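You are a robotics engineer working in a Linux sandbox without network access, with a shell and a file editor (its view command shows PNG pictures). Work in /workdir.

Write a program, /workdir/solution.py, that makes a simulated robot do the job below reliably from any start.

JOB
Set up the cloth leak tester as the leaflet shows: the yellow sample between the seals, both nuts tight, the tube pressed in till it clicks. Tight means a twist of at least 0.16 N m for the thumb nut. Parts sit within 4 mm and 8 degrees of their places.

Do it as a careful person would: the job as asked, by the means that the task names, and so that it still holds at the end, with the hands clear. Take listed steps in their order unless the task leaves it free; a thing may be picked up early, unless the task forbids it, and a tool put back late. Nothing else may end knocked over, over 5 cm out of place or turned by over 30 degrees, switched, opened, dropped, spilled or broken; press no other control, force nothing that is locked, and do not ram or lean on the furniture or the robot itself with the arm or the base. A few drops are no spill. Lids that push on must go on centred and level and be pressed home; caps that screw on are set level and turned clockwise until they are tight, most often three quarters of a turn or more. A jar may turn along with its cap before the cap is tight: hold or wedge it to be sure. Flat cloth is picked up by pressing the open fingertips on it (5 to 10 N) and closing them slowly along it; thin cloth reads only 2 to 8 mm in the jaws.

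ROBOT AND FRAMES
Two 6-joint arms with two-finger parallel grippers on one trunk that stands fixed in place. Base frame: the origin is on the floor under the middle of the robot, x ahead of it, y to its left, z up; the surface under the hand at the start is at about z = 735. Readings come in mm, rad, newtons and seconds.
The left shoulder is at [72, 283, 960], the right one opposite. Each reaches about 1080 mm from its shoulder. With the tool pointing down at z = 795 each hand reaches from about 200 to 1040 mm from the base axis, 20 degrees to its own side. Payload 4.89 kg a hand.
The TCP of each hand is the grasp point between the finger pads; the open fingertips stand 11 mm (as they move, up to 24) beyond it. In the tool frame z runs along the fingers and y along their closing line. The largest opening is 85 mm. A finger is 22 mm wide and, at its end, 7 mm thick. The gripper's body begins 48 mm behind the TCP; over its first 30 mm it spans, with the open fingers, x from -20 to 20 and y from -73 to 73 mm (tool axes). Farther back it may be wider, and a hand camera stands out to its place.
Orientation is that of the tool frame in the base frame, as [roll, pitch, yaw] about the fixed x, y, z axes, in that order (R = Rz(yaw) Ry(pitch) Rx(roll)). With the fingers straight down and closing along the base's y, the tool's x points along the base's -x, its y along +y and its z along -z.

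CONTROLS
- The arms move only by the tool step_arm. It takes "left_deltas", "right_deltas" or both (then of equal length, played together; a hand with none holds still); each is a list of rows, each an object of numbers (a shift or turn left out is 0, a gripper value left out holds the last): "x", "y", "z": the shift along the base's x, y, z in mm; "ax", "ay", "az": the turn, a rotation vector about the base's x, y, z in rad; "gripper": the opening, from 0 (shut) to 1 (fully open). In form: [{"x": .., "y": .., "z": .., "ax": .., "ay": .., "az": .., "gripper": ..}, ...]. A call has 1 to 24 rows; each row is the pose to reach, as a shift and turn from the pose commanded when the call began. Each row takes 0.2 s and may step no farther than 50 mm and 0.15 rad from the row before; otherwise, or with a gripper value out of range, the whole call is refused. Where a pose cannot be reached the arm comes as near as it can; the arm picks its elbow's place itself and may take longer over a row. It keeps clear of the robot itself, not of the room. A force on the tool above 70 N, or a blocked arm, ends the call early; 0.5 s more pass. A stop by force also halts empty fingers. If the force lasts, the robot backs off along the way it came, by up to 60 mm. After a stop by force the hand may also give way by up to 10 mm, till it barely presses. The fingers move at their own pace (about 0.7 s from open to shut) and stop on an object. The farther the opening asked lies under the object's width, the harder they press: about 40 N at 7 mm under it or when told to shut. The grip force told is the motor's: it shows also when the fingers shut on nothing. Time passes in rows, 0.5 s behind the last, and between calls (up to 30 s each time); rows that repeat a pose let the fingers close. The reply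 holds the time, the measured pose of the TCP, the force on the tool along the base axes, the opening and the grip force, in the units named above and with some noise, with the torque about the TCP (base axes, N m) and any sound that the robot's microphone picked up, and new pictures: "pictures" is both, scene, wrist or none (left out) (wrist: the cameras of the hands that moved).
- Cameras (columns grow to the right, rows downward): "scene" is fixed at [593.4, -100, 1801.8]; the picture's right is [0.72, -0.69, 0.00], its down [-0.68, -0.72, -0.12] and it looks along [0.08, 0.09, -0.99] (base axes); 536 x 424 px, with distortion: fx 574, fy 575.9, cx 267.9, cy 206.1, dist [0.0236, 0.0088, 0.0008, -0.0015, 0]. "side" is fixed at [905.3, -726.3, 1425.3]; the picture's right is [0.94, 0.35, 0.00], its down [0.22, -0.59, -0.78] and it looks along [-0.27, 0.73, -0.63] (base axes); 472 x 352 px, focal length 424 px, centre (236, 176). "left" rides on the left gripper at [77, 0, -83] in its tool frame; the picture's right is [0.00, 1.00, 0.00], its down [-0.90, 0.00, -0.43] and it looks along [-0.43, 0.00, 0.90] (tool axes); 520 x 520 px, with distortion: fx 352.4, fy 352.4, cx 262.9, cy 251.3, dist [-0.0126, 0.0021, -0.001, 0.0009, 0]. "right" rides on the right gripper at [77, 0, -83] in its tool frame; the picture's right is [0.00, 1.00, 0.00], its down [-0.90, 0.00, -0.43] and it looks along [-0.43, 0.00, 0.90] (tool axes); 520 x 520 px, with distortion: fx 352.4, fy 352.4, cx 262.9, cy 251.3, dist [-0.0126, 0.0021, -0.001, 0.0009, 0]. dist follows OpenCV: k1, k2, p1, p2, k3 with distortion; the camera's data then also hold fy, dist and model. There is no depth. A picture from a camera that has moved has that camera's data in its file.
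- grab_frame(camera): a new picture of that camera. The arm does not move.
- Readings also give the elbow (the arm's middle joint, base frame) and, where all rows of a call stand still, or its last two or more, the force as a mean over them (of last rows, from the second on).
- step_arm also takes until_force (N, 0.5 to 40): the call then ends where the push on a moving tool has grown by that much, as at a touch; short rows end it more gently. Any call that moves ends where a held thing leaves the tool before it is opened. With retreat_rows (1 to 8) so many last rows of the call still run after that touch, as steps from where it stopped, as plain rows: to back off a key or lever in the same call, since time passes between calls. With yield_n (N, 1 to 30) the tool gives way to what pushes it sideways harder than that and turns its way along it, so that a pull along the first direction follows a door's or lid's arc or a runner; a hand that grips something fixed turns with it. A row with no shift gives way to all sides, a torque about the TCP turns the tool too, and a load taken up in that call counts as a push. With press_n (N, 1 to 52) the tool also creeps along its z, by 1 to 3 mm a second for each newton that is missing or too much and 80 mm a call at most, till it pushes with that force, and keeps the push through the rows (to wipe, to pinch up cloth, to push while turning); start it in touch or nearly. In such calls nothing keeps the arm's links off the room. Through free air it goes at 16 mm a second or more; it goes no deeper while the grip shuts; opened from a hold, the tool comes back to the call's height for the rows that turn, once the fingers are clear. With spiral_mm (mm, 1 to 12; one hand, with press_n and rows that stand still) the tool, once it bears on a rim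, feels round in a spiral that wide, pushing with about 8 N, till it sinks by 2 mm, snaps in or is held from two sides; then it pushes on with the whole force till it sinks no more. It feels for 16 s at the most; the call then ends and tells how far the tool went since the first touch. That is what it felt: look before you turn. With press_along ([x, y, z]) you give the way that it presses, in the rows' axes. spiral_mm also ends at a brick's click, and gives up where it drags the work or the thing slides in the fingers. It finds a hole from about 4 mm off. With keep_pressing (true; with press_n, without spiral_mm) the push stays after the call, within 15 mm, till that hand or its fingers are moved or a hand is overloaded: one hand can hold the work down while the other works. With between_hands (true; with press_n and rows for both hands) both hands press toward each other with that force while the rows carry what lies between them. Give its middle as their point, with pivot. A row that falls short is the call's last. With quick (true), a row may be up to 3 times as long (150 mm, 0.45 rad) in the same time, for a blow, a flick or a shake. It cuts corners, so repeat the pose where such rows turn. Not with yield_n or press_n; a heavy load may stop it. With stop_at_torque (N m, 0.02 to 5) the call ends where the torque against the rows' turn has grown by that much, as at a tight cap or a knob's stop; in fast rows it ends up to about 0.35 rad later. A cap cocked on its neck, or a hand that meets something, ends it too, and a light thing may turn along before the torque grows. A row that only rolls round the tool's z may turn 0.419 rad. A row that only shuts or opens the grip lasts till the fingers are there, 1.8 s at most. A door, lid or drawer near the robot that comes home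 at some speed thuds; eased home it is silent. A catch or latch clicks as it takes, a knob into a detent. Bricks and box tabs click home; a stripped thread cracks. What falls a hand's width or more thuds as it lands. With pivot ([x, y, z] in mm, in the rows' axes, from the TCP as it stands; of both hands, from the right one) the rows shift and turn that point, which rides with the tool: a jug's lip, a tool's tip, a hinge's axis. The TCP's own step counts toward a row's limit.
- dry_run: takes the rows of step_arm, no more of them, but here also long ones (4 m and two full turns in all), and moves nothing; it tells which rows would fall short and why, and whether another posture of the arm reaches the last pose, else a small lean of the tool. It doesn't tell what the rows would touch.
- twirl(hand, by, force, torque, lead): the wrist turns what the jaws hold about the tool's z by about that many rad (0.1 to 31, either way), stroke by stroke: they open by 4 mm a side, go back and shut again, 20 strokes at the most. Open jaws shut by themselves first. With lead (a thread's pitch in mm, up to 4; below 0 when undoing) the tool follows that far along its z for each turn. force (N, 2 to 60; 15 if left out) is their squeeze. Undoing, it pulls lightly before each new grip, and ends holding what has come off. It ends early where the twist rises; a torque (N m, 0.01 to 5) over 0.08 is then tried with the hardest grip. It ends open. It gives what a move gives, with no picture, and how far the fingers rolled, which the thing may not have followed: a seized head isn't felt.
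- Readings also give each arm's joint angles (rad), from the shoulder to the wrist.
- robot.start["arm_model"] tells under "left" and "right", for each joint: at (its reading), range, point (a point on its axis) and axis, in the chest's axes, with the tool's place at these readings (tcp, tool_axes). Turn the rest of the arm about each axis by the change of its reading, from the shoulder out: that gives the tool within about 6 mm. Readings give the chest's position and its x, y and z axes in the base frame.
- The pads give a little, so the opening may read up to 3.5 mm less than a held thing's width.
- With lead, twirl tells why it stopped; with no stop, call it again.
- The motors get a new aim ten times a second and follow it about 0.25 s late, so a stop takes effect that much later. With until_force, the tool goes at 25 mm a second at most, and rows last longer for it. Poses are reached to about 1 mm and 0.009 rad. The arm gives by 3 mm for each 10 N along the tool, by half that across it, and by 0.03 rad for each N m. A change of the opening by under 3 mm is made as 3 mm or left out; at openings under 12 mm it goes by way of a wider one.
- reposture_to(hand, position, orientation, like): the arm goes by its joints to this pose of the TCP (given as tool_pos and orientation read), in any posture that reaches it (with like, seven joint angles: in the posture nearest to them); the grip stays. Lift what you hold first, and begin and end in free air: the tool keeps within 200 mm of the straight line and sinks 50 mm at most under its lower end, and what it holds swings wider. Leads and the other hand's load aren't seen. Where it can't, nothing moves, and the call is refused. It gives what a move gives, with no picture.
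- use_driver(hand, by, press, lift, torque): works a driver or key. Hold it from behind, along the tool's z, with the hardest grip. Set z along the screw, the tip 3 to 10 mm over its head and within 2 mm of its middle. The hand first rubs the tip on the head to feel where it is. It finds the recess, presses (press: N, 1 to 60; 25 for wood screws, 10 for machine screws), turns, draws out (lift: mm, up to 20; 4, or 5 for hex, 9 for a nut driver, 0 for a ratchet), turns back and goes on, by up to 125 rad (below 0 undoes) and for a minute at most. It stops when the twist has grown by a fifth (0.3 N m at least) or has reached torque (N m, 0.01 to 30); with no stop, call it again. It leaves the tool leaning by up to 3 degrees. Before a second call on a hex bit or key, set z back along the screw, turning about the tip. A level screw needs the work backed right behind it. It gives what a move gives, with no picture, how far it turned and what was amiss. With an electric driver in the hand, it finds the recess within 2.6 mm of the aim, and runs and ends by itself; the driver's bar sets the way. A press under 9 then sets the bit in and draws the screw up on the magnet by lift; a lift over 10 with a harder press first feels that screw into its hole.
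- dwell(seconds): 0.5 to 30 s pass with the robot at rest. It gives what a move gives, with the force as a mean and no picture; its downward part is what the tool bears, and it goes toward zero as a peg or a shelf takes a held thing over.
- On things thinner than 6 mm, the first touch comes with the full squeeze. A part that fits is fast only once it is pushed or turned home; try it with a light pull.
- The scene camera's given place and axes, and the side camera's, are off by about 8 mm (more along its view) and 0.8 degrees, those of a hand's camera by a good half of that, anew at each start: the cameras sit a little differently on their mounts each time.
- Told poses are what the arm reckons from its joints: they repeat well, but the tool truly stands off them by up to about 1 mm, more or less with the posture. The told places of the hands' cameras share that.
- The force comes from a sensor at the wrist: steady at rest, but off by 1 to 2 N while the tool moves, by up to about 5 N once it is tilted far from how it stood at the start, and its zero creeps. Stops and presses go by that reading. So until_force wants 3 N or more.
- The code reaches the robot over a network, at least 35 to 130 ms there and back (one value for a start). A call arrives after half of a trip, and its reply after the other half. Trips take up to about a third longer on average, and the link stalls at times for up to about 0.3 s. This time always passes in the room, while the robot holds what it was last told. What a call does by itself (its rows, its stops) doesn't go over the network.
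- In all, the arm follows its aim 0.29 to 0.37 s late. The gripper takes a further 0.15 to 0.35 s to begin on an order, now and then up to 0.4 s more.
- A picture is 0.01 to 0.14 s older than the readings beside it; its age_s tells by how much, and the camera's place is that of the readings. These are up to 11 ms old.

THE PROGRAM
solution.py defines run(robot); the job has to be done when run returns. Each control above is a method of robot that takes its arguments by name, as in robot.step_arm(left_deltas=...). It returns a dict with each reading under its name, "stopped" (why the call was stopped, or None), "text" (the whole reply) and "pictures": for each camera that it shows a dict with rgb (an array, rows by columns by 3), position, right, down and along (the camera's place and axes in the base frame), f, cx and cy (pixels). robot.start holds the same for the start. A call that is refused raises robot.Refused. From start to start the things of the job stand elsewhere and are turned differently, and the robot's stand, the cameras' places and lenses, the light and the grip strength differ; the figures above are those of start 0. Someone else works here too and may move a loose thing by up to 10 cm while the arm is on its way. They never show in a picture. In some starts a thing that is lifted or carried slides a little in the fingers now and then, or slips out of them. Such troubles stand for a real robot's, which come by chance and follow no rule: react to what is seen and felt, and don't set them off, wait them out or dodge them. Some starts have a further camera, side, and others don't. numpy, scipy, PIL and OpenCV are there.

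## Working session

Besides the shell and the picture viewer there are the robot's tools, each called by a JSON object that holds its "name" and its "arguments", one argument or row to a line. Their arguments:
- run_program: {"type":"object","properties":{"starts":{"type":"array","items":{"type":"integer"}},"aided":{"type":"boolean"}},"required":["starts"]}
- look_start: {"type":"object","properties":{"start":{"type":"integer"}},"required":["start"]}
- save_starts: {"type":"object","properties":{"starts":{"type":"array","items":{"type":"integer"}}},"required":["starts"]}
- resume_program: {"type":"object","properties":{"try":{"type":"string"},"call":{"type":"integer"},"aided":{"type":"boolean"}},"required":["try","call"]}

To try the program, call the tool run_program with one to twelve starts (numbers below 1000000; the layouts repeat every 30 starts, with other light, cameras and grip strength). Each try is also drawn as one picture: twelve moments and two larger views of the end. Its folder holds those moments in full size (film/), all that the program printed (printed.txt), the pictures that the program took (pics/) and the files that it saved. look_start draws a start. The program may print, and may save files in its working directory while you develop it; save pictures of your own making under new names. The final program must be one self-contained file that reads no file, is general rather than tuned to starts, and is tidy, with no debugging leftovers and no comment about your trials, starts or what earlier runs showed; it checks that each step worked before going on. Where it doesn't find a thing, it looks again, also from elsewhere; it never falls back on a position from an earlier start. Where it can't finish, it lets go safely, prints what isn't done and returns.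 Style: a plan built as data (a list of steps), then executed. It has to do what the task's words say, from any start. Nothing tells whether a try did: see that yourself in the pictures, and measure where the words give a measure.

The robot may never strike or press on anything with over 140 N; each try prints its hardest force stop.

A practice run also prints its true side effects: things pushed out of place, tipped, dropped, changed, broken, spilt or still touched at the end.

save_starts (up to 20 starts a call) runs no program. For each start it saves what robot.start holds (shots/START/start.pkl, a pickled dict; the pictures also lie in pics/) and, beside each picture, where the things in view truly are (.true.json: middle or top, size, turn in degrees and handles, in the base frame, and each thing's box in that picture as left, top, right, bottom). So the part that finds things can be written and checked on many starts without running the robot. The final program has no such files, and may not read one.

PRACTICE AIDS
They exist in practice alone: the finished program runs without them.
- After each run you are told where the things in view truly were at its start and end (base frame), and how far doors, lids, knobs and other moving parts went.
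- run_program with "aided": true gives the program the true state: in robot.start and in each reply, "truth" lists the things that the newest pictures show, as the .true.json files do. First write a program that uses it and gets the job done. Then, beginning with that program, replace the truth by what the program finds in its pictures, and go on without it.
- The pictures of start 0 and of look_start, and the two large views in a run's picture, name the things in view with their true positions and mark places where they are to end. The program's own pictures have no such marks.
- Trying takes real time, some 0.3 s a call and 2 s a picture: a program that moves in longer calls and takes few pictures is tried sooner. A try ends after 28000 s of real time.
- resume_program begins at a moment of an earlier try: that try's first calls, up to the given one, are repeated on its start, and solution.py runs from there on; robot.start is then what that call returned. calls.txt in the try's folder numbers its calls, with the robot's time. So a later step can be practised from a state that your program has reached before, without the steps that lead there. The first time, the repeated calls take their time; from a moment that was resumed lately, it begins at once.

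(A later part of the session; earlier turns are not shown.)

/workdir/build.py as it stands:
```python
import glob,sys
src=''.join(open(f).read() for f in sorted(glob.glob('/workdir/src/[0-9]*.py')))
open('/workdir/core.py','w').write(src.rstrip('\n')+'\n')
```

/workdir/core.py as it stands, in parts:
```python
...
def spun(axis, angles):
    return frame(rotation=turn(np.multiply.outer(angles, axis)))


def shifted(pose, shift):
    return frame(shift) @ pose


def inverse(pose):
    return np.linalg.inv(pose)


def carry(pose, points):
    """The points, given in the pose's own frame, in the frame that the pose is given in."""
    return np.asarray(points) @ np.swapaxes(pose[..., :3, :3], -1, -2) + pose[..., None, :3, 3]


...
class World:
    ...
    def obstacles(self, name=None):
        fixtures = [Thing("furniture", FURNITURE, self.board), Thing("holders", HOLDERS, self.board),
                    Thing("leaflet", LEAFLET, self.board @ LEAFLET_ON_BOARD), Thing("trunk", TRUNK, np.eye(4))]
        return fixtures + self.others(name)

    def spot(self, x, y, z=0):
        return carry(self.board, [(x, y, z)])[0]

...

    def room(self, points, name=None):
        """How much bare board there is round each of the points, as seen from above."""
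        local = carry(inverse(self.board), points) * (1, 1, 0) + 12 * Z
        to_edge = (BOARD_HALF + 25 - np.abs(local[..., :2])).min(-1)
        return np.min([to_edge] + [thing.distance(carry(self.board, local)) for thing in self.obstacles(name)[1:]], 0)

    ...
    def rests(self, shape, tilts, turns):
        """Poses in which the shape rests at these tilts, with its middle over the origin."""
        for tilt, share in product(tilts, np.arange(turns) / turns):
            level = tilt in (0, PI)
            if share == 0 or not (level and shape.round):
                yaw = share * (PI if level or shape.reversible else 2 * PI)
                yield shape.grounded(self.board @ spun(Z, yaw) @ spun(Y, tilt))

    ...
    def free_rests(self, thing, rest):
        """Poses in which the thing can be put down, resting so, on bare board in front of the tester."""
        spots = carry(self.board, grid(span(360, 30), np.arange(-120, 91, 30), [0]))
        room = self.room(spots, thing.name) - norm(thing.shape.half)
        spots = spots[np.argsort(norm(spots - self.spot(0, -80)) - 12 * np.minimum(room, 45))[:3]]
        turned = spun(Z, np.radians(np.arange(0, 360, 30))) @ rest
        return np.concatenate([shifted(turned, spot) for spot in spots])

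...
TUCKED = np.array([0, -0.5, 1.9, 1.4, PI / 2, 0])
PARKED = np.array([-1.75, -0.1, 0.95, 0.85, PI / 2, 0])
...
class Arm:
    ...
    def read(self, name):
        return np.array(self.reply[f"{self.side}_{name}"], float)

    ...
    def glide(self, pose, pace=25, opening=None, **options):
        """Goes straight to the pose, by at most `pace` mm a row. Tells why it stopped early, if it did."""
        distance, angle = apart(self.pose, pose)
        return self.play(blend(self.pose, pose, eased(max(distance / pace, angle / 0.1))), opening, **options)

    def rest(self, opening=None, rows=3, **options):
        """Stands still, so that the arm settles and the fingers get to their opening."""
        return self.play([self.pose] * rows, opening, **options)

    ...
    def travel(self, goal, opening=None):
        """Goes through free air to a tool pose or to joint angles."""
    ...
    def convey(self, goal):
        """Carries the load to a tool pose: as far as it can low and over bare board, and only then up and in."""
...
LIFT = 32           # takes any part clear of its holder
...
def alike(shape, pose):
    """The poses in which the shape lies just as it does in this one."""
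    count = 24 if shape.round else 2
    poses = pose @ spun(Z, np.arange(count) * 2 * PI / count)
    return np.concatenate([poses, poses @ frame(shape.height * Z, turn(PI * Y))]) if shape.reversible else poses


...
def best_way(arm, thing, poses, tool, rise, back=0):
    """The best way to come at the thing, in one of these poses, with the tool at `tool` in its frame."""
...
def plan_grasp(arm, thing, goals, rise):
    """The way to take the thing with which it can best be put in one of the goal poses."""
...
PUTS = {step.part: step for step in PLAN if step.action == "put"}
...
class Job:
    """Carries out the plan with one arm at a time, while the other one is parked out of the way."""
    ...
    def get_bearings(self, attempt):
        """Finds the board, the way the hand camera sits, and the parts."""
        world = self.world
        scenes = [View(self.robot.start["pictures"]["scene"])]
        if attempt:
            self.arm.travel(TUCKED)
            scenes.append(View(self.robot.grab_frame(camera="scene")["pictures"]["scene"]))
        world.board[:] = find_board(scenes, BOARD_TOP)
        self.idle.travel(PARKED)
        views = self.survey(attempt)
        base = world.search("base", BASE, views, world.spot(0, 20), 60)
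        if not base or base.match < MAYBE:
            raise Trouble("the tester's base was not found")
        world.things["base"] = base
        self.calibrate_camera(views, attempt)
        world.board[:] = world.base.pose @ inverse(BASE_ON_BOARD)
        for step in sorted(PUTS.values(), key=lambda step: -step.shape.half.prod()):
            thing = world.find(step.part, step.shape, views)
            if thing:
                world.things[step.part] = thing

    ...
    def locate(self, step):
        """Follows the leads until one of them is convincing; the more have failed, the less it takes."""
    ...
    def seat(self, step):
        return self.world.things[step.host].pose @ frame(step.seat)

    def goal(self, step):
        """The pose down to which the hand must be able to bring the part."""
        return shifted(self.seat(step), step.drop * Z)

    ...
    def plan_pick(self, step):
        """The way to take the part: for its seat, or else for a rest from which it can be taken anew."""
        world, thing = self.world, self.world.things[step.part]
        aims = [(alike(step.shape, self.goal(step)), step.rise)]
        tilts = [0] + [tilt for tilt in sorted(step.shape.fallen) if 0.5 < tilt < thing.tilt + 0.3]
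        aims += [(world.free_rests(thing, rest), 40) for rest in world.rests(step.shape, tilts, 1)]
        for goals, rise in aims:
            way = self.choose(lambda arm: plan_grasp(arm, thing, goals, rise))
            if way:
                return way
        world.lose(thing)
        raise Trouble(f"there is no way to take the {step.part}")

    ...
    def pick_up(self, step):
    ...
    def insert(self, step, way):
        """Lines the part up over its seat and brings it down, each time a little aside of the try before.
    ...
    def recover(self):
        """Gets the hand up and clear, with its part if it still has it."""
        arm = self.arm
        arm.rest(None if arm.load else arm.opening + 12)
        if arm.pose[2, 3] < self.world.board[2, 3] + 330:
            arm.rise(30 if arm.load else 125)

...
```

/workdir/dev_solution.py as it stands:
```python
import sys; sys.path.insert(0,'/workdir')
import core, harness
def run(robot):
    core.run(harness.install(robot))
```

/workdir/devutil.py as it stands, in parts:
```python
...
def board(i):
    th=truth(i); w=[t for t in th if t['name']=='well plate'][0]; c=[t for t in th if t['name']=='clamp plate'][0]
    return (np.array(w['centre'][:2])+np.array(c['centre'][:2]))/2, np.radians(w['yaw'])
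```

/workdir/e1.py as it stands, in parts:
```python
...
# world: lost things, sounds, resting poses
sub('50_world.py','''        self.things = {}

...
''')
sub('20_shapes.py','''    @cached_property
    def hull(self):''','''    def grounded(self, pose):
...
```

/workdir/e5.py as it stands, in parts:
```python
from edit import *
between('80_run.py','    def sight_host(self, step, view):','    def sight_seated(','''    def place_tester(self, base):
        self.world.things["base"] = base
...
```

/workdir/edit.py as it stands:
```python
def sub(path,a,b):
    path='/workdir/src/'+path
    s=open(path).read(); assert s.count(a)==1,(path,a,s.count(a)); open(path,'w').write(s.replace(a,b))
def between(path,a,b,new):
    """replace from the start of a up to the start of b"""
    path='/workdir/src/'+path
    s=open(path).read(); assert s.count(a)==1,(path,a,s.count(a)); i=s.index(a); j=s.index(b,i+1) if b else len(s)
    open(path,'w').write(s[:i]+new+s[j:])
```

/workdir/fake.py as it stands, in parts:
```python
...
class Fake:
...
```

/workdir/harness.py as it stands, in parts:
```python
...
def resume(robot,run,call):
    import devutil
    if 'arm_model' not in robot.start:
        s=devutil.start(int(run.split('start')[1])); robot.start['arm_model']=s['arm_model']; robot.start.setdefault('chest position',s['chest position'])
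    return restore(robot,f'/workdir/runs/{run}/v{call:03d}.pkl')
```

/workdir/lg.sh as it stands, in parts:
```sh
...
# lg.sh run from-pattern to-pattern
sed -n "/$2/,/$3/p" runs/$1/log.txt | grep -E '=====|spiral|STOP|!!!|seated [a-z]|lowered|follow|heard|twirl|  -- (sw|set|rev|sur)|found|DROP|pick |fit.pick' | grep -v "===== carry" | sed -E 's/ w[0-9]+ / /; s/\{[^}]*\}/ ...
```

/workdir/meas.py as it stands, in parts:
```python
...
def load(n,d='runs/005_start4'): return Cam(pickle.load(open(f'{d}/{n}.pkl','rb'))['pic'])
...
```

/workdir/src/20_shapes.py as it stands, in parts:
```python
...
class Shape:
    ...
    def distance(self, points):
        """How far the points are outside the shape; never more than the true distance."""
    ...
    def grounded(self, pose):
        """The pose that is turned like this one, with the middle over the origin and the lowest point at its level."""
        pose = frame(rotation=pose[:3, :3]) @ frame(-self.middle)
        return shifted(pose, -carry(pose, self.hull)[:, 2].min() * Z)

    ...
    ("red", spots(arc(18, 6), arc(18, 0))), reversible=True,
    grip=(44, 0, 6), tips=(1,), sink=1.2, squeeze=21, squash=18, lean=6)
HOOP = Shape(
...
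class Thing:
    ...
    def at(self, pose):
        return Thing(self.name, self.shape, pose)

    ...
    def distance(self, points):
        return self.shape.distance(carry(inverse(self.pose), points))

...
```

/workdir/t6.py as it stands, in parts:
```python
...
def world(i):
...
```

View /workdir/runs/025_start256/film.png

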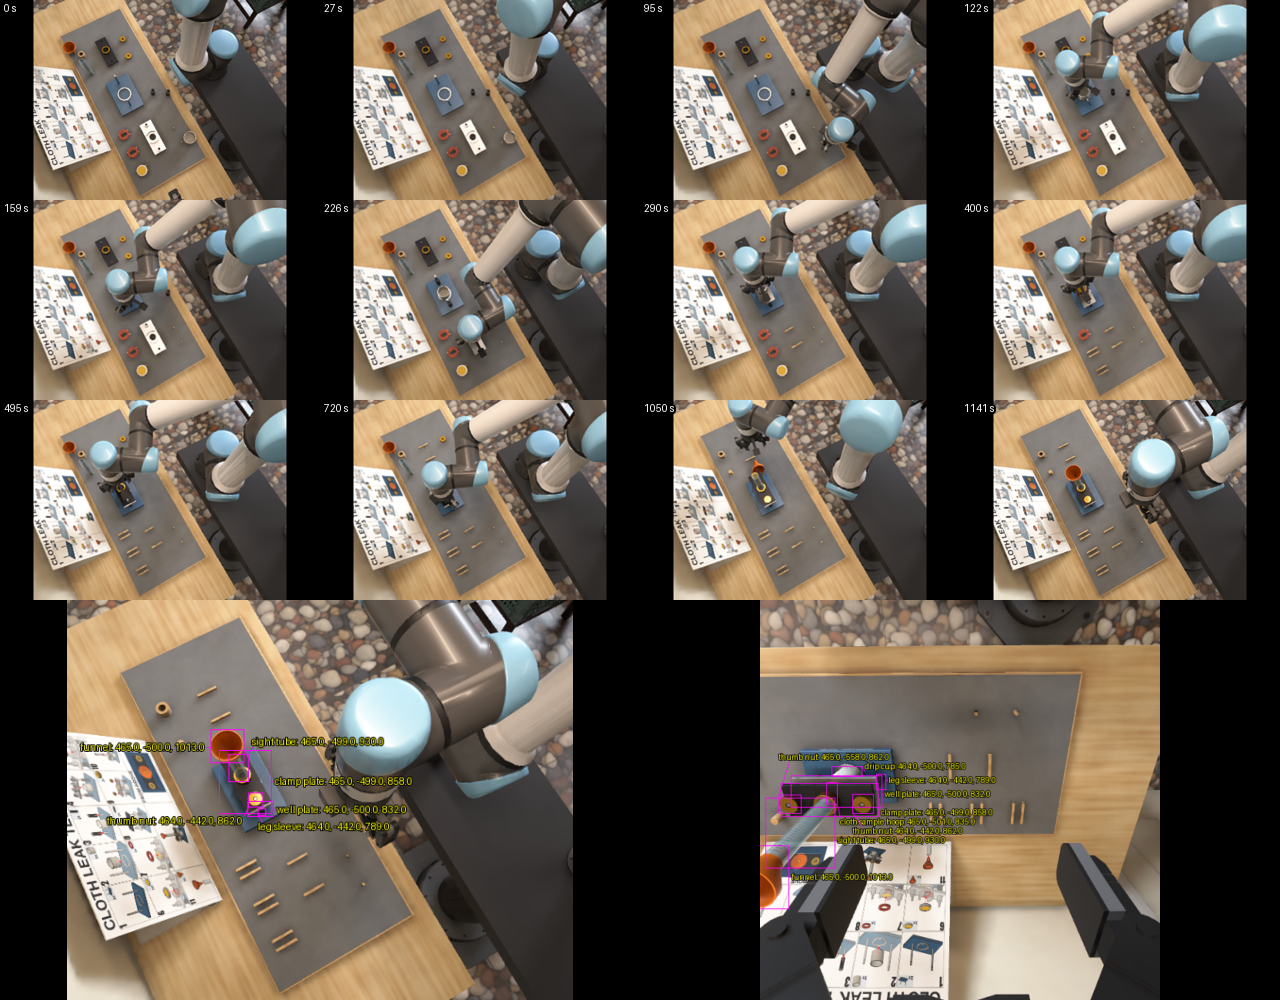

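```bash
cd /workdir; cp dev_solution.py solution.py; cat inject_solution.py; cat runs/025_start254/printed.txt runs/025_start260/printed.txt
```

```text
import sys; sys.path.insert(0,'/workdir')
import core, harness
harness.DROP.update({'*':0.55,'well':0.3,'clamp':0.3})
def run(robot):
    core.run(harness.install(robot))
Trouble: the seal 1 slipped out of the fingers
Trouble: there is no way to take the tube
```

{"name": "run_program", "arguments": {
  "starts": [254,260]
}}

```text
start 254: the program ran to its end; ended at 1174 s after 342 calls; force stops 0; side effects: none; picture: runs/026_start254/film.png
truly, at the start (base frame, mm): drip cup middle [527.0, 326.0, 769.0], turned -69.0 degrees; leg sleeve middle [448.0, 73.0, 773.0], turned 48.0 degrees; leg sleeve middle [626.0, -134.0, 773.0], turned -31.0 degrees; well plate middle [576.0, 124.0, 769.0], turned -45.0 degrees; seal ring middle [700.0, 148.0, 757.0], turned -45.0 degrees; seal ring middle [640.0, 209.0, 757.0], turned -45.0 degrees; cloth sample hoop middle [580.0, 269.0, 758.0], turned -45.0 degrees; clamp plate middle [902.0, -202.0, 766.0], turned -45.0 degrees; funnel middle [974.0, -134.0, 776.0], turned 51.0 degrees; thumb nut middle [781.0, -237.0, 753.0], turned -45.0 degrees; thumb nut middle [831.0, -286.0, 753.0], turned -45.0 degrees; sight tube middle [937.0, -81.0, 821.0], turned -45.0 degrees; tester base middle [753.0, -25.0, 807.0], turned -45.0 degrees; grey work board middle [739.0, -39.0, 753.0], turned -45.0 degrees; tester leaflet middle [933.0, 155.0, 868.0], turned -45.0 degrees
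truly, at the end (base frame, mm): drip cup middle [753.0, -26.0, 785.0], turned -115.0 degrees; leg sleeve middle [713.0, 16.0, 789.0], turned 20.0 degrees; leg sleeve middle [793.0, -66.0, 789.0], turned 8.0 degrees; well plate middle [753.0, -24.0, 832.0], turned -45.0 degrees; seal ring middle [754.0, -25.0, 843.0], turned -75.0 degrees; seal ring middle [754.0, -25.0, 828.0], turned -76.0 degrees; cloth sample hoop middle [753.0, -25.0, 835.0], turned -121.0 degrees; clamp plate middle [754.0, -25.0, 858.0], turned -45.0 degrees; funnel middle [753.0, -26.0, 1013.0], turned 81.0 degrees; thumb nut middle [712.0, 16.0, 862.0], turned 138.0 degrees; thumb nut middle [794.0, -66.0, 862.0], turned 169.0 degrees; sight tube middle [754.0, -25.0, 930.0], turned -15.0 degrees
t375 Trouble: the hoop slipped out of the fingers
t547 Trouble: the nut 1 slipped out of the fingers

start 260: the program ran to its end; ended at 1212 s after 348 calls; force stops 0; side effects: none; picture: runs/026_start260/film.png
truly, at the start (base frame, mm): drip cup middle [456.0, 80.0, 769.0], turned 8.0 degrees; leg sleeve middle [520.0, -81.0, 773.0], turned -100.0 degrees; leg sleeve middle [554.0, -42.0, 773.0], turned -24.0 degrees; well plate middle [612.0, 18.0, 769.0], turned -45.0 degrees; seal ring middle [735.0, 42.0, 757.0], turned -45.0 degrees; seal ring middle [675.0, 103.0, 757.0], turned -45.0 degrees; cloth sample hoop middle [615.0, 163.0, 758.0], turned -45.0 degrees; clamp plate middle [937.0, -308.0, 766.0], turned -45.0 degrees; funnel middle [781.0, -300.0, 776.0], turned 171.0 degrees; thumb nut middle [837.0, -349.0, 753.0], turned 43.0 degrees; thumb nut middle [866.0, -392.0, 753.0], turned -45.0 degrees; sight tube middle [972.0, -187.0, 821.0],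 turned -45.0 degrees; tester base middle [788.0, -131.0, 807.0], turned -45.0 degrees; grey work board middle [774.0, -145.0, 753.0], turned -45.0 degrees
truly, at the end (base frame, mm): drip cup middle [789.0, -131.0, 785.0], turned 7.0 degrees; leg sleeve middle [748.0, -90.0, 789.0], turned -69.0 degrees; leg sleeve middle [829.0, -172.0, 789.0], turned -8.0 degrees; well plate middle [788.0, -132.0, 832.0], turned -45.0 degrees; seal ring middle [787.0, -132.0, 828.0], turned -73.0 degrees; seal ring middle [787.0, -132.0, 843.0], turned -20.0 degrees; cloth sample hoop middle [787.0, -132.0, 835.0], turned -117.0 degrees; clamp plate middle [789.0, -131.0, 858.0], turned -45.0 degrees; funnel middle [788.0, -131.0, 1013.0], turned 156.0 degrees; thumb nut middle [829.0, -172.0, 862.0], turned -119.0 degrees; thumb nut middle [747.0, -90.0, 862.0], turned -177.0 degrees; sight tube middle [789.0, -131.0, 930.0], turned -15.0 degrees
truly, parts that move: door lever turns from 0 (shut) to 40 (open) degrees: -0 at the start, -0 to -0 on the way, -0 at the end; door turns from 0 (shut) to 100 (open) degrees: 0 at the start, 0 to 0 on the way, 0 at the end
t359 Trouble: the seal 2 slipped out of the fingers
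t384 Trouble: there is no way to take the seal 2
t414 Trouble: there is no way to take the seal 2
t444 Trouble: there is no way to take the seal 2
t475 Trouble: there is no way to take the seal 2
t505 Trouble: there is no way to take the seal 2
```

```bash
cd /workdir; cp core_v4.py solution.py; sed -n '/put seal 2/,/put clamp/p' runs/026_start260/log.txt | grep -vE "^[0-9]+L? t[0-9]+ w[0-9]+ [0-9]+r +(g85|\{'pictures)" | sed -E 's/ w[0-9]+ / /; s/\{[^}]*\}//; s/F \[[^]]*\]//; s/ +/ /g' | cut -c1-150
```

```text
===== carry_out put seal 2
 follow seal 2 0.78 [-245.2 104.5 11.3] tilt 0
133 t348 23r g58 d [ -0.7 0.2 -92.7] err [ 0.1 0.2 -0.5] z 777.7 w 58.1 0.0 
 fit[pick_up] seal 2 0.86 tool d [-0.11 0.23 -0. ] deg [-0. 0. 0.]
 fit[pick_up] seal 2 0.86 tool d [-0.11 0.23 -0. ] deg [-0. 0. 0.]
135 t351 4r d [ 0. -0.1 -1. ] err [ 0.1 -0.1 0. ] z 777.0 w 58.1 0.0 
136 t353 3r g23 d [0. 0. 0.] err [0.1 0.2 1.1] z 778.1 w 27.3 12.4 
137 t355 4r d [ 0. 0. 32.] err [-0.4 -0.3 -0.7] z 809.4 w 27.3 11.8 
 load seal 2 0.23 d [0.38 0.04 0.5 ] deg [-0. 0.9 0. ]
139 t359 15r d [ 174.2 -144.1 10.1] err [-22.7 25.7 0.5] z 819.7 w 22.6 0.0 STOP row 12: the held thing left the tool 
!!! Trouble: the seal 2 slipped out of the fingers
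 -- recover
140 t361 3r g35 d [0. 0. 0.] err [ 0.1 -0.2 -0.3] z 819.4 w 34.7 0.0 
141 t365 16r d [ 0. 0. 125.] err [0.3 0.2 0.3] z 944.7 w 34.7 0.0 
===== carry_out put seal 2
 -- locate put seal 2
 -- look_closely put seal 2
 fit[look_closely] seal 2 0.14 tool d [0.02 0.24 0.01] deg [ 0. -0. 0.]
 found 0.91 [-95.6 129.3 2.2] tilt 0
!!! Trouble: there is no way to take the seal 2
 -- recover
150 t394 5r d [ 0. 0. 10.4] err [-0.1 0. -0.4] z 1002.4 w 85.0 0.1 
===== carry_out put seal 2
 -- locate put seal 2
 -- look_closely put seal 2
 found 0.92 [-96. 129.5 2.3] tilt 0
!!! Trouble: there is no way to take the seal 2
 -- recover
159 t424 8r d [ 0. 0. 41.7] err [0.2 0. 0.4] z 1034.1 w 85.0 0.1 
===== carry_out put seal 2
 -- locate put seal 2
 -- look_closely put seal 2
 found 0.90 [-95.6 129.6 2.4] tilt 1
!!! Trouble: there is no way to take the seal 2
 -- recover
168 t455 8r d [ 0. 0. 41.7] err [ 0.2 0.2 -0.6] z 1033.6 w 85.0 0.0 
===== carry_out put seal 2
 -- locate put seal 2
 -- look_closely put seal 2
 found 0.91 [-95.6 129.7 2.3] tilt 1
!!! Trouble: there is no way to take the seal 2
 -- recover
177 t485 7r d [ 0. 0. 31.2] err [-0.7 -0.1 -0.7] z 1022.8 w 85.0 0.1 
===== carry_out put seal 2
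 -- locate put seal 2
 -- look_closely put seal 2
 found 0.90 [-95.9 129.6 2.1] tilt 1
!!! Trouble: there is no way to take the seal 2
 -- recover
186 t515 7r d [ 0. 0. 31.2] err [ 0. 0. -0.3] z 1022.7 w 85.0 0.0 
===== carry_out put seal 2
 -- locate put seal 2
 -- look_closely put seal 2
 found 0.90 [-95.6 129.5 2.7] tilt 0
 follow seal 2 0.90 [-95.7 129.2 2.9] tilt 0
196 t544 23r g58 d [ 0.7 0.5 -91.8] err [ 0.2 0.3 -0.2] z 769.5 w 58.5 0.1 
 fit[pick_up] seal 2 0.86 tool d [-0.37 -0.19 -0.07] deg [-0. -0. -0.]
 fit[pick_up] seal 2 0.86 tool d [ 0.06 0.06 -0.07] deg [-0. -0. -0.]
198 t547 4r d [-0.3 -0.7 -1. ] err [-0.2 0.4 0.4] z 769.0 w 58.5 0.0 
199 t550 3r g23 d [0. 0. 0.] err [0. 0. 1.7] z 770.7 w 27.7 12.2 
200 t551 4r d [ 0. 0. 32.] err [-0.3 -0.2 -2.8] z 799.9 w 27.3 11.1 
 load seal 2 0.19 d [0.66 0.01 0.49] deg [-0. 0.6 -0. ]
202 t555 8r d [ 51.4 -55.7 19.5] err [ 0.5 -0.3 0.2] z 819.7 w 27.3 11.9 
203 t558 12r d [-60.5 -89.7 86.2] err [-0.3 0.2 0.6] z 906.5 w 27.3 12.1 
 load seal 2 0.26 d [-0.09 -0.01 0.22] deg [-0. 0.1 -0.1]
 fit[sight_host] base 0.82 tool d [ 0.18 -0.06 -0.1 ] deg [-0. -0. -0.]
 fit[sight_host] well plate 0.71 tool d [0.1 0.11 0.08] deg [ 0. -0. 0.1]
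205 t562 12r d [ 0.1 -0.1 -33.3] err [0.4 0.1 0.2] z 873.3 w 27.3 12.3 
 load seal 2 0.30 d [0. 0.02 0.09] deg [-0. -0.1 -0.1]
 fit[sight_host] base 0.82 tool d [-0.08 0.22 0.04] deg [ 0. -0. -0.]
 fit[sight_host] well plate 0.73 tool d [ 0.1 0.06 -0.13] deg [ 0. -0. 0.2]
207 t565 4r d [-0.2 -0. -0. ] err [0.2 0. 0. ] z 873.4 w 27.3 11.8 
208 t568 13r d [ 0. 0. -15.6] err [-0.4 -0.4 6.9] z 864.7 w 27.3 12.2 STOP row 11: force 
 lowered to [ 0.04 -0.31 94.63]
209 t570 3r g58 d [0. 0. 0.] err [ 0. -0.1 0. ] z 864.7 w 58.5 0.0 
210 t572 7r d [ 0. 0. 40.] err [0. 0. 0.1] z 904.8 w 58.5 0.0 
 fit[sight_host] base 0.80 tool d [0. 0.03 0.03] deg [0. 0. 0.]
 fit[sight_host] well plate 0.80 tool d [0.12 0.05 0.07] deg [ 0. -0. 0.2]
 fit[<genexpr>] seal 2 0.88 tool d [-0.13 -0.22 0.54] deg [-0. 0. -0.]
 fit[<genexpr>] seal 2 0.88 tool d [ 0.08 0.11 -0.24] deg [-0. 0. -0.]
 seated seal 2 0.88 [-0. 0.3]
===== carry_out put clamp plate
```

```bash
cd /workdir; export OMP_NUM_THREADS=1; grep -h "load seal" runs/026_*/log.txt runs/021_start171/log.txt runs/021_start158/log.txt | cut -c1-22 | tr '\n' ';'; ls runs/026_start254/v1[0-6]*.pkl | xargs -n1 basename | tr '\n' ' '; CROP=150,200,380,400 python3 ov.py 1.9 3 runs/026_start260/v138.pkl runs/026_start260/v201.pkl runs/026_start260/v206.pkl runs/021_start171/v102.pkl runs/021_start161/v142.pkl runs/022_start161/v019.pkl
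```

```text
   load seal 1 0.22 d ;   load seal 1 0.23 d ;   load seal 1 0.22 d ;   load seal 2 0.19 d ;   load seal 2 0.22 d ;   load seal 2 0.26 d ;   load seal 1 0.25 d ;   load seal 1 0.28 d ;   load seal 1 0.24 d ;   load seal 2 0.23 d ;   load seal 2 0.19 d ;   load seal 2 0.26 d ;   load seal 2 0.30 d ;   load seal 1 0.17 d ;   load seal 1 0.17 d ;   load seal 1 0.21 d ;   load seal 2 0.15 d ;   load seal 2 0.17 d ;   load seal 2 0.23 d ;   load seal 1 0.25 d ;   load seal 1 0.23 d ;   load seal 1 0.24 d ;   load seal 2 0.25 d ;   load seal 2 0.23 d ;   load seal 2 0.29 d ;v100.pkl v103.pkl v105.pkl v110.pkl v112.pkl v114.pkl v118.pkl v121.pkl v123.pkl v128.pkl v130.pkl v132.pkl v136.pkl v142.pkl v144.pkl v147.pkl v149.pkl v151.pkl v155.pkl v158.pkl v160.pkl v165.pkl v167.pkl v169.pkl 
```

View /workdir/v/a.png

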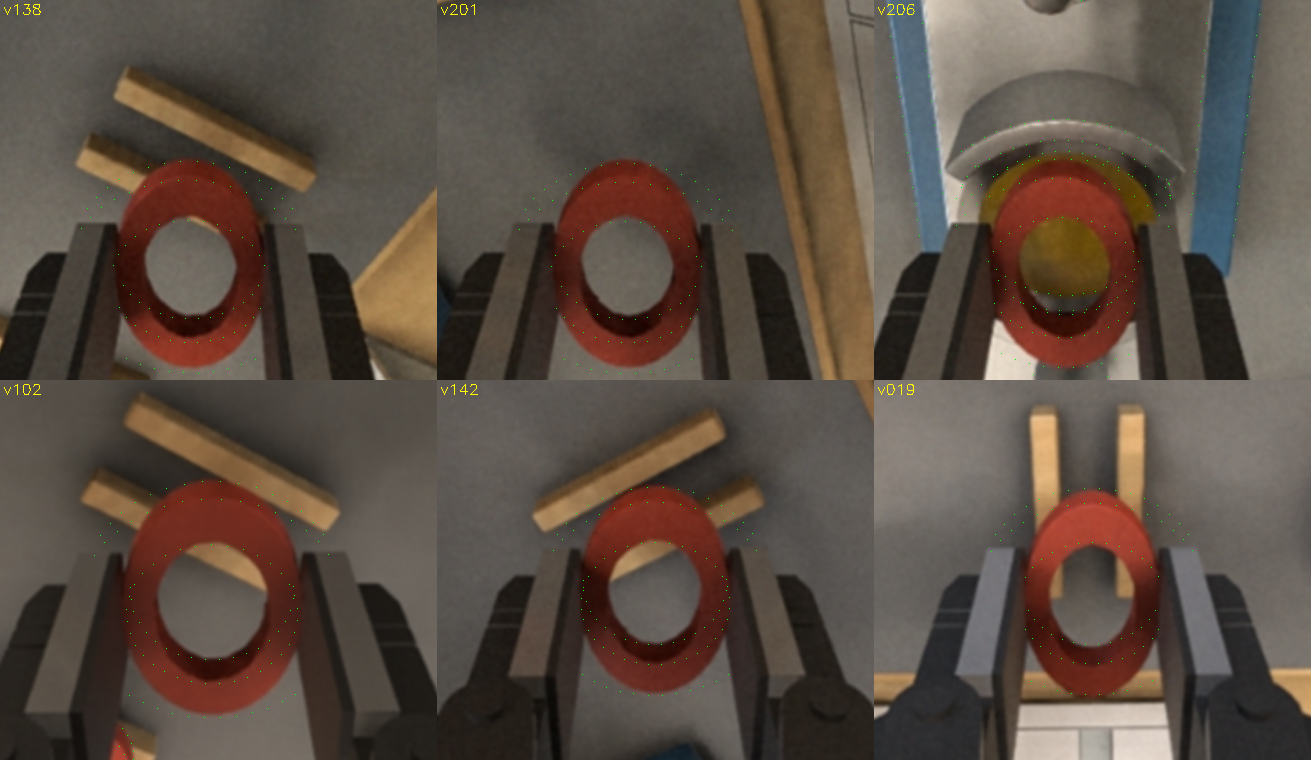

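```bash
cd /workdir; python3 - <<'E'
from edit import *
sub('20_shapes.py','grip=(44, 0, 6), tips=(1,),','grip=(44, 0, 6), tips=(1, 2, 3),')
E
python3 build.py; export OMP_NUM_THREADS=1; cat > t45.py <<'E'
"""is there a way when a resting part is measured too low?"""
import sys,time,t40,fake,t6
from core import *
f=fake.Fake(20); f.shape=None; J=f.job=Job(f); W=t6.world(20); J.world.board[:]=W.board; J.world.things=W.things; W=J.world
J.arm.is_calibrated=J.idle.is_calibrated=True; J.idle.travel(PARKED); J.arm.travel(TUCKED)
for name in ['cup','sleeve 1','well plate','seal 1','hoop','clamp plate','nut 1','tube','funnel']:
    s=PUTS[name]; keep=W.things.get(name)
    for tilt in [0]+[x for x in s.shape.fallen if x>.5]:
        out=[]
        for low in (0,0.8,1.5,2.5):
            pose=shifted(s.shape.grounded(W.board@spun(Z,0.4)@spun(Y,tilt)),W.spot(-90,-100,-low))
            t=W.things[name]=Thing(name,s.shape,pose)
            aims=[(alike(s.shape,J.goal(s)),s.rise)]+[(W.free_rests(t,r),40) for r in W.rests(s.shape,[0]+[x for x in sorted(s.shape.fallen) if .5<x<tilt+.3],1)]
            for k,(g,rise) in enumerate(aims):
                w=plan_grasp(J.arm,t,g,rise)
                if w: break
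            out.append(f'{k}:{w.cost:.1f}' if w else 'NO')
        print(name,round(tilt,1),out,flush=True)
    W.things[name]=Thing(name,s.shape,J.seat(s))
    if name=='sleeve 1': W.things['sleeve 2']=Thing('sleeve 2',s.shape,J.seat(PUTS['sleeve 2']))
E
timeout 560 python3 t45.py
```

```text
cup 0 ['0:0.1', '0:0.1', '0:0.1', '0:0.1']
cup 1.6 ['0:2.2', '0:2.2', '0:2.2', '0:2.2']
cup 3.1 ['2:2.1', '2:2.1', '2:2.1', '2:2.1']
sleeve 1 0 ['0:0.2', '0:0.2', '0:0.2', '0:0.2']
sleeve 1 1.6 ['0:3.2', '0:3.3', '0:3.4', '0:3.4']
well plate 0 ['0:0.5', '0:0.7', '0:0.7', '0:0.8']
seal 1 0 ['0:0.3', '0:0.6', '0:0.9', 'NO']
hoop 0 ['0:0.3', '0:0.3', '0:0.5', '0:0.5']
clamp plate 0 ['0:0.5', '0:0.7', '0:0.7', '0:0.8']
nut 1 0 ['0:0.1', '0:0.1', '0:0.2', '0:0.2']
nut 1 3.1 ['2:2.9', '2:3.0', 'NO', 'NO']
nut 1 1.6 ['0:3.0', '0:3.0', '0:3.0', '0:3.0']
tube 0 ['0:0.1', '0:0.1', '0:0.1', '0:0.1']
tube 1.6 ['0:2.6', '0:2.6', '0:2.7', '0:3.0']
funnel 0 ['0:0.1', '0:0.1', '0:0.1', '0:0.1']
funnel 1.2 ['0:1.4', '0:1.4', '0:1.4', '0:1.4']
funnel 3.1 ['2:4.0', '2:4.0', 'NO', 'NO']
```

```bash
cd /workdir; cat > p46.py <<'E'
from edit import *
sub('20_shapes.py','tips=(1, 2, 3),','tips=(1, 2.5),')
sub('50_world.py','''    def room(self, points, name=None):''','''    def unsunk(self, thing):
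        """The thing, raised onto the board or the table if it was seen a little lower than they are."""
        furniture = self.obstacles()[0]
        depth = -furniture.distance(carry(thing.pose, thing.shape.hull)).min()
        return thing.at(shifted(thing.pose, np.clip(depth, 0, 3) * Z))

    def room(self, points, name=None):''')
sub('80_run.py','''        world, thing = self.world, self.world.things[step.part]
        aims =''','''        world = self.world
        thing = world.unsunk(world.things[step.part])
        aims =''')
E
python3 p46.py; python3 build.py; sed -i 's/t=W.things\[name\]=Thing(name,s.shape,pose)/t=W.things[name]=W.unsunk(Thing(name,s.shape,pose))/; s/for low in (0,0.8,1.5,2.5)/for low in (0,2.5)/' t45.py; export OMP_NUM_THREADS=1; timeout 560 python3 t45.py | tr '\n' ';'
cat > exp_carry.py <<'E'
import sys; sys.path.insert(0,'/workdir')
import core, harness
from core import *
def run(robot):
    job=harness.resume(robot,'021_start161',104); step=PUTS['seal 1']; arm=job.arm; res=[]
    for k in range(24):
        try:
            if step.part not in job.world.things: job.locate(step)
            job.pick_up(step)
            w=arm.read('width'); f=arm.read('grasp_force'); p=arm.pose
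            way=best_way(arm, arm.load, alike(step.shape, job.goal(step)), inverse(arm.load.pose), step.rise)
            arm.convey(way.lane[-1]); arm.convey(p)
            arm.glide(shifted(p,-(LIFT-1.5)*Z),8)
            r='%.0f/%.0f'%(w,f)
            job.world.things[step.part],arm.load=arm.held,None
            arm.rest(58); arm.rise(90)
        except Trouble as e:
            r='X:'+str(e)[-22:]; job.recover()
        res.append(r)
    print(*res)
E
cp exp_carry.py solution.py
```

```text
cup 0 ['0:0.1', '0:0.1'];cup 1.6 ['0:2.2', '0:2.2'];cup 3.1 ['2:2.1', '2:2.1'];sleeve 1 0 ['0:0.2', '0:0.2'];sleeve 1 1.6 ['0:3.2', '0:3.2'];well plate 0 ['0:0.5', '0:0.5'];seal 1 0 ['0:0.3', '0:0.3'];hoop 0 ['0:0.3', '0:0.3'];clamp plate 0 ['0:0.5', '0:0.5'];nut 1 0 ['0:0.1', '0:0.1'];nut 1 3.1 ['2:2.9', '2:2.9'];nut 1 1.6 ['0:3.0', '0:3.0'];tube 0 ['0:0.1', '0:0.1'];tube 1.6 ['0:2.6', '0:2.6'];funnel 0 ['0:0.1', '0:0.1'];funnel 1.2 ['0:1.4', '0:1.4'];funnel 3.1 ['2:4.0', '2:4.0'];
```

{"name": "resume_program", "arguments": {
  "try": "021_start161",
  "call": 104
}}

```text
start 161: the program ran to its end; ended at 852 s after 238 calls; force stops 0; side effects: none; picture: runs/027_start161/film.png
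truly, at the start (base frame, mm): drip cup middle [320.0, -536.0, 769.0], turned -14.0 degrees; leg sleeve middle [266.0, -202.0, 762.0], turned 14.0 degrees; leg sleeve middle [354.0, -452.0, 773.0], turned -24.0 degrees; well plate middle [445.0, -320.0, 769.0], turned -90.0 degrees; seal ring middle [550.0, -390.0, 757.0], turned -90.0 degrees; seal ring middle [550.0, -305.0, 757.0], turned -90.0 degrees; cloth sample hoop middle [550.0, -220.0, 758.0], turned -90.0 degrees; clamp plate middle [445.0, -780.0, 766.0], turned -90.0 degrees; funnel middle [478.0, -907.0, 776.0], turned -32.0 degrees; thumb nut middle [321.0, -729.0, 753.0], turned 45.0 degrees; thumb nut middle [335.0, -790.0, 753.0], turned -90.0 degrees; sight tube middle [555.0, -720.0, 821.0], turned -90.0 degrees
truly, at the end (base frame, mm): drip cup middle [465.0, -550.0, 785.0], turned 32.0 degrees; leg sleeve middle [465.0, -492.0, 789.0], turned -13.0 degrees; well plate middle [465.0, -550.0, 832.0], turned -90.0 degrees; seal ring middle [535.0, -405.0, 754.0], turned -101.0 degrees; seal ring middle [550.0, -305.0, 757.0], turned -90.0 degrees; cloth sample hoop middle [550.0, -220.0, 758.0], turned -90.0 degrees; clamp plate middle [445.0, -780.0, 766.0], turned -90.0 degrees; funnel middle [478.0, -907.0, 776.0], turned -32.0 degrees; thumb nut middle [321.0, -729.0, 753.0], turned 45.0 degrees; thumb nut middle [335.0, -790.0, 753.0], turned -90.0 degrees; sight tube middle [555.0, -720.0, 821.0], turned -90.0 degrees; tester base middle [465.0, -550.0, 807.0], turned -90.0 degrees; grey work board middle [445.0, -550.0, 753.0], turned -90.0 degrees; tester leaflet middle [720.0, -550.0, 868.0], turned -90.0 degrees
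26/12 26/12 26/12 26/13 26/12 X:ped out of the fingers X:did not get the seal 1 X:did not get the seal 1 X:did not get the seal 1 X:did not get the seal 1 X:did not get the seal 1 X:did not get the seal 1 X:did not get the seal 1 X:did not get the seal 1 X:did not get the seal 1 X:did not get the seal 1 X:did not get the seal 1 X:did not get the seal 1 X:did not get the seal 1 X:did not get the seal 1 X:did not get the seal 1 X:did not get the seal 1 X:did not get the seal 1 X:did not get the seal 1
```

```bash
cd /workdir; cp core_v4.py solution.py; grep -nE "Trouble|left the|follow|found|pick |g23|fit.pick" runs/027_start161/log.txt | sed -E 's/ w[0-9]+ / /; s/\{[^}]*\}//; s/ +/ /g' | cut -c1-150 | sed -n 1,52p
```

```text
3: follow seal 1 0.82 [-160.2 104.9 11.3] tilt 0
6: fit[pick_up] seal 1 0.81 tool d [ 0.04 0.16 -0.6 ] deg [-0. -0.1 -0. ]
7: fit[pick_up] seal 1 0.80 tool d [ 0.5 0.16 -0.55] deg [ 0. -0. 0.]
9:6 t293 3r g23 d [0. 0. 0.] err [-0.4 -0.5 1. ] z 779.1 F [-0.2 0.3 3.1] w 25.9 12.5 
22: follow seal 1 0.81 [-160.6 103.6 12.5] tilt 0
25: fit[pick_up] seal 1 0.83 tool d [-0.11 0.15 0.43] deg [-0. 0. -0.]
26: fit[pick_up] seal 1 0.83 tool d [-0.11 0.15 0.43] deg [-0. 0. -0.]
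28:21 t330 3r g23 d [0. 0. 0.] err [ 0.2 -0.1 0.4] z 779.2 F [-0.3 0.2 2.6] w 25.9 12.4 
41: follow seal 1 0.83 [-160.8 102.9 12.4] tilt 0
44: fit[pick_up] seal 1 0.84 tool d [-0.31 0.06 0.26] deg [-0. 0. 0.]
45: fit[pick_up] seal 1 0.84 tool d [-0.31 0.06 0.26] deg [-0. 0. 0.]
47:36 t369 3r g23 d [0. 0. 0.] err [ 0.2 -0.1 1.1] z 779.5 F [-0.6 0.6 2.5] w 25.9 13.0 
60: follow seal 1 0.81 [-160.9 103. 13.1] tilt 0
63: fit[pick_up] seal 1 0.82 tool d [-0.39 0.06 0.81] deg [ 0. 0. -0.]
64: fit[pick_up] seal 1 0.82 tool d [-0.39 0.06 0.81] deg [ 0. 0. -0.]
66:51 t407 3r g23 d [0. 0. 0.] err [ 0.4 -0.1 0.6] z 780.0 F [0. 0.2 2.8] w 25.9 12.8 
79: follow seal 1 0.84 [-160.6 102.2 12.4] tilt 0
82: fit[pick_up] seal 1 0.82 tool d [-0.21 0.09 0.26] deg [ 0. 0. -0.]
83: fit[pick_up] seal 1 0.82 tool d [-0.21 0.09 0.26] deg [ 0. 0. -0.]
85:66 t445 3r g23 d [0. 0. 0.] err [-0.2 0.2 0.9] z 778.7 F [-0.5 0.8 3.3] w 26.5 12.4 
98: follow seal 1 0.82 [-160.8 101.5 13.1] tilt 0
101: fit[pick_up] seal 1 0.82 tool d [-0.29 -0.16 0.55] deg [0. 0. 0.]
102: fit[pick_up] seal 1 0.82 tool d [-0.29 -0.16 0.55] deg [0. 0. 0.]
104:81 t483 3r g23 d [0. 0. 0.] err [-0.1 0. 0.3] z 779.1 F [-0.6 0.3 2.6] w 25.9 12.8 
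108:84 t488 17r d [-51.5 -41.2 8.8] err [33. 23.8 0.8] z 820.4 F [0.3 0. 0.1] w 21.3 0.0 STOP row 7: the held thing left the tool 
121: found 0.84 [-145.1 91. 8.3] tilt 13
124: follow seal 1 0.84 [-145.1 90.8 8.4] tilt 12
127: fit[pick_up] seal 1 0.86 tool d [-0.13 -0.29 -0.13] deg [-0. 0. 0.]
128: fit[pick_up] seal 1 0.85 tool d [ 0.07 0.15 -0.03] deg [-0. 0. 0.]
130:99 t526 3r g23 d [0. 0. 0.] err [0. 0. 0.1] z 774.3 F [ 0.4 -0.6 0. ] w 43.2 31.6 
136: follow seal 1 0.85 [-145.2 90.7 8.4] tilt 12
139: fit[pick_up] seal 1 0.86 tool d [-0.06 0. -0.15] deg [-0. 0.1 -0. ]
140: fit[pick_up] seal 1 0.86 tool d [-0.06 0. -0.15] deg [-0. 0.1 -0. ]
142:107 t545 3r g23 d [0. 0. 0.] err [ 0.3 -0.2 -0.8] z 773.8 F [ 1. -1.3 0.5] w 42.9 31.6 
148: follow seal 1 0.86 [-145.2 90.7 8.4] tilt 12
151: fit[pick_up] seal 1 0.85 tool d [-0.22 -0.43 -0.3 ] deg [-0.1 -0. 0.2]
152: fit[pick_up] seal 1 0.86 tool d [-0.02 0.01 -0.2 ] deg [-0.1 -0. 0.2]
154:115 t563 3r g23 d [0. 0. 0.] err [ 0. -0.2 0.2] z 774.9 F [ 0.3 -1.4 0. ] w 42.9 31.5 
160: follow seal 1 0.86 [-145.2 90.6 8.5] tilt 12
163: fit[pick_up] seal 1 0.86 tool d [-0.18 -0.4 -0.27] deg [-0.1 -0. 0.2]
164: fit[pick_up] seal 1 0.85 tool d [ 0.03 0.04 -0.18] deg [-0.1 -0. 0.2]
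166:123 t582 3r g23 d [0. 0. 0.] err [-0.1 -0.2 -0.8] z 774.1 F [ 0.7 -1.1 0.1] w 42.9 31.9 
172: follow seal 1 0.85 [-145.2 90.6 8.5] tilt 12
175: fit[pick_up] seal 1 0.86 tool d [-0.16 -0.47 -0.24] deg [-0.1 -0. 0.3]
176: fit[pick_up] seal 1 0.86 tool d [ 0.03 -0.03 -0.14] deg [-0.1 -0. 0.4]
178:131 t601 3r g23 d [0. 0. 0.] err [0. 0. 0.] z 773.8 F [ 0.2 -0.2 -0.9] w 42.9 31.8 
184: follow seal 1 0.86 [-145.2 90.5 8.5] tilt 12
187: fit[pick_up] seal 1 0.85 tool d [-0.07 -0.28 -0.24] deg [-0.1 -0. 0.2]
188: fit[pick_up] seal 1 0.85 tool d [ 0.13 0.17 -0.14] deg [-0.1 -0. 0.2]
190:139 t620 3r g23 d [0. 0. 0.] err [-0.1 0. 0.1] z 774.4 F [ 0.2 -0.7 0. ] w 42.9 31.7 
196: follow seal 1 0.86 [-145.2 90.5 8.5] tilt 12
199: fit[pick_up] seal 1 0.85 tool d [ 0.04 0.12 -0.06] deg [-0.1 -0. 0.3]
```

```bash
cd /workdir; export OMP_NUM_THREADS=1; ls runs/027_start161/v0[89]*.pkl runs/027_start161/v10*.pkl | xargs -n1 basename | tr '\n' ' '; CROP=110,130,410,430 python3 ov.py 1.5 3 runs/027_start161/v095.pkl runs/027_start161/v097.pkl runs/027_start161/v083.pkl; python3 - <<'E'
import ov
from core import *
np.set_printoptions(suppress=True,precision=2)
d,v,W,h=ov.load('runs/027_start161/v097.pkl')
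print(inverse(W.board)@d['pose']); print(inverse(W.board)@W.things['seal 1'].pose)
E
```

```text
v083.pkl v088.pkl v090.pkl v093.pkl v095.pkl v097.pkl v103.pkl v105.pkl [[  -0.9     0.43   -0.08 -143.29]
 [   0.4     0.89    0.2    86.19]
 [   0.15    0.15   -0.98   29.73]
 [   0.      0.      0.      1.  ]]
[[   1.      0.01    0.07 -145.36]
 [   0.      0.98   -0.2    91.43]
 [  -0.08    0.2     0.98    5.43]
 [   0.      0.      0.      1.  ]]
```

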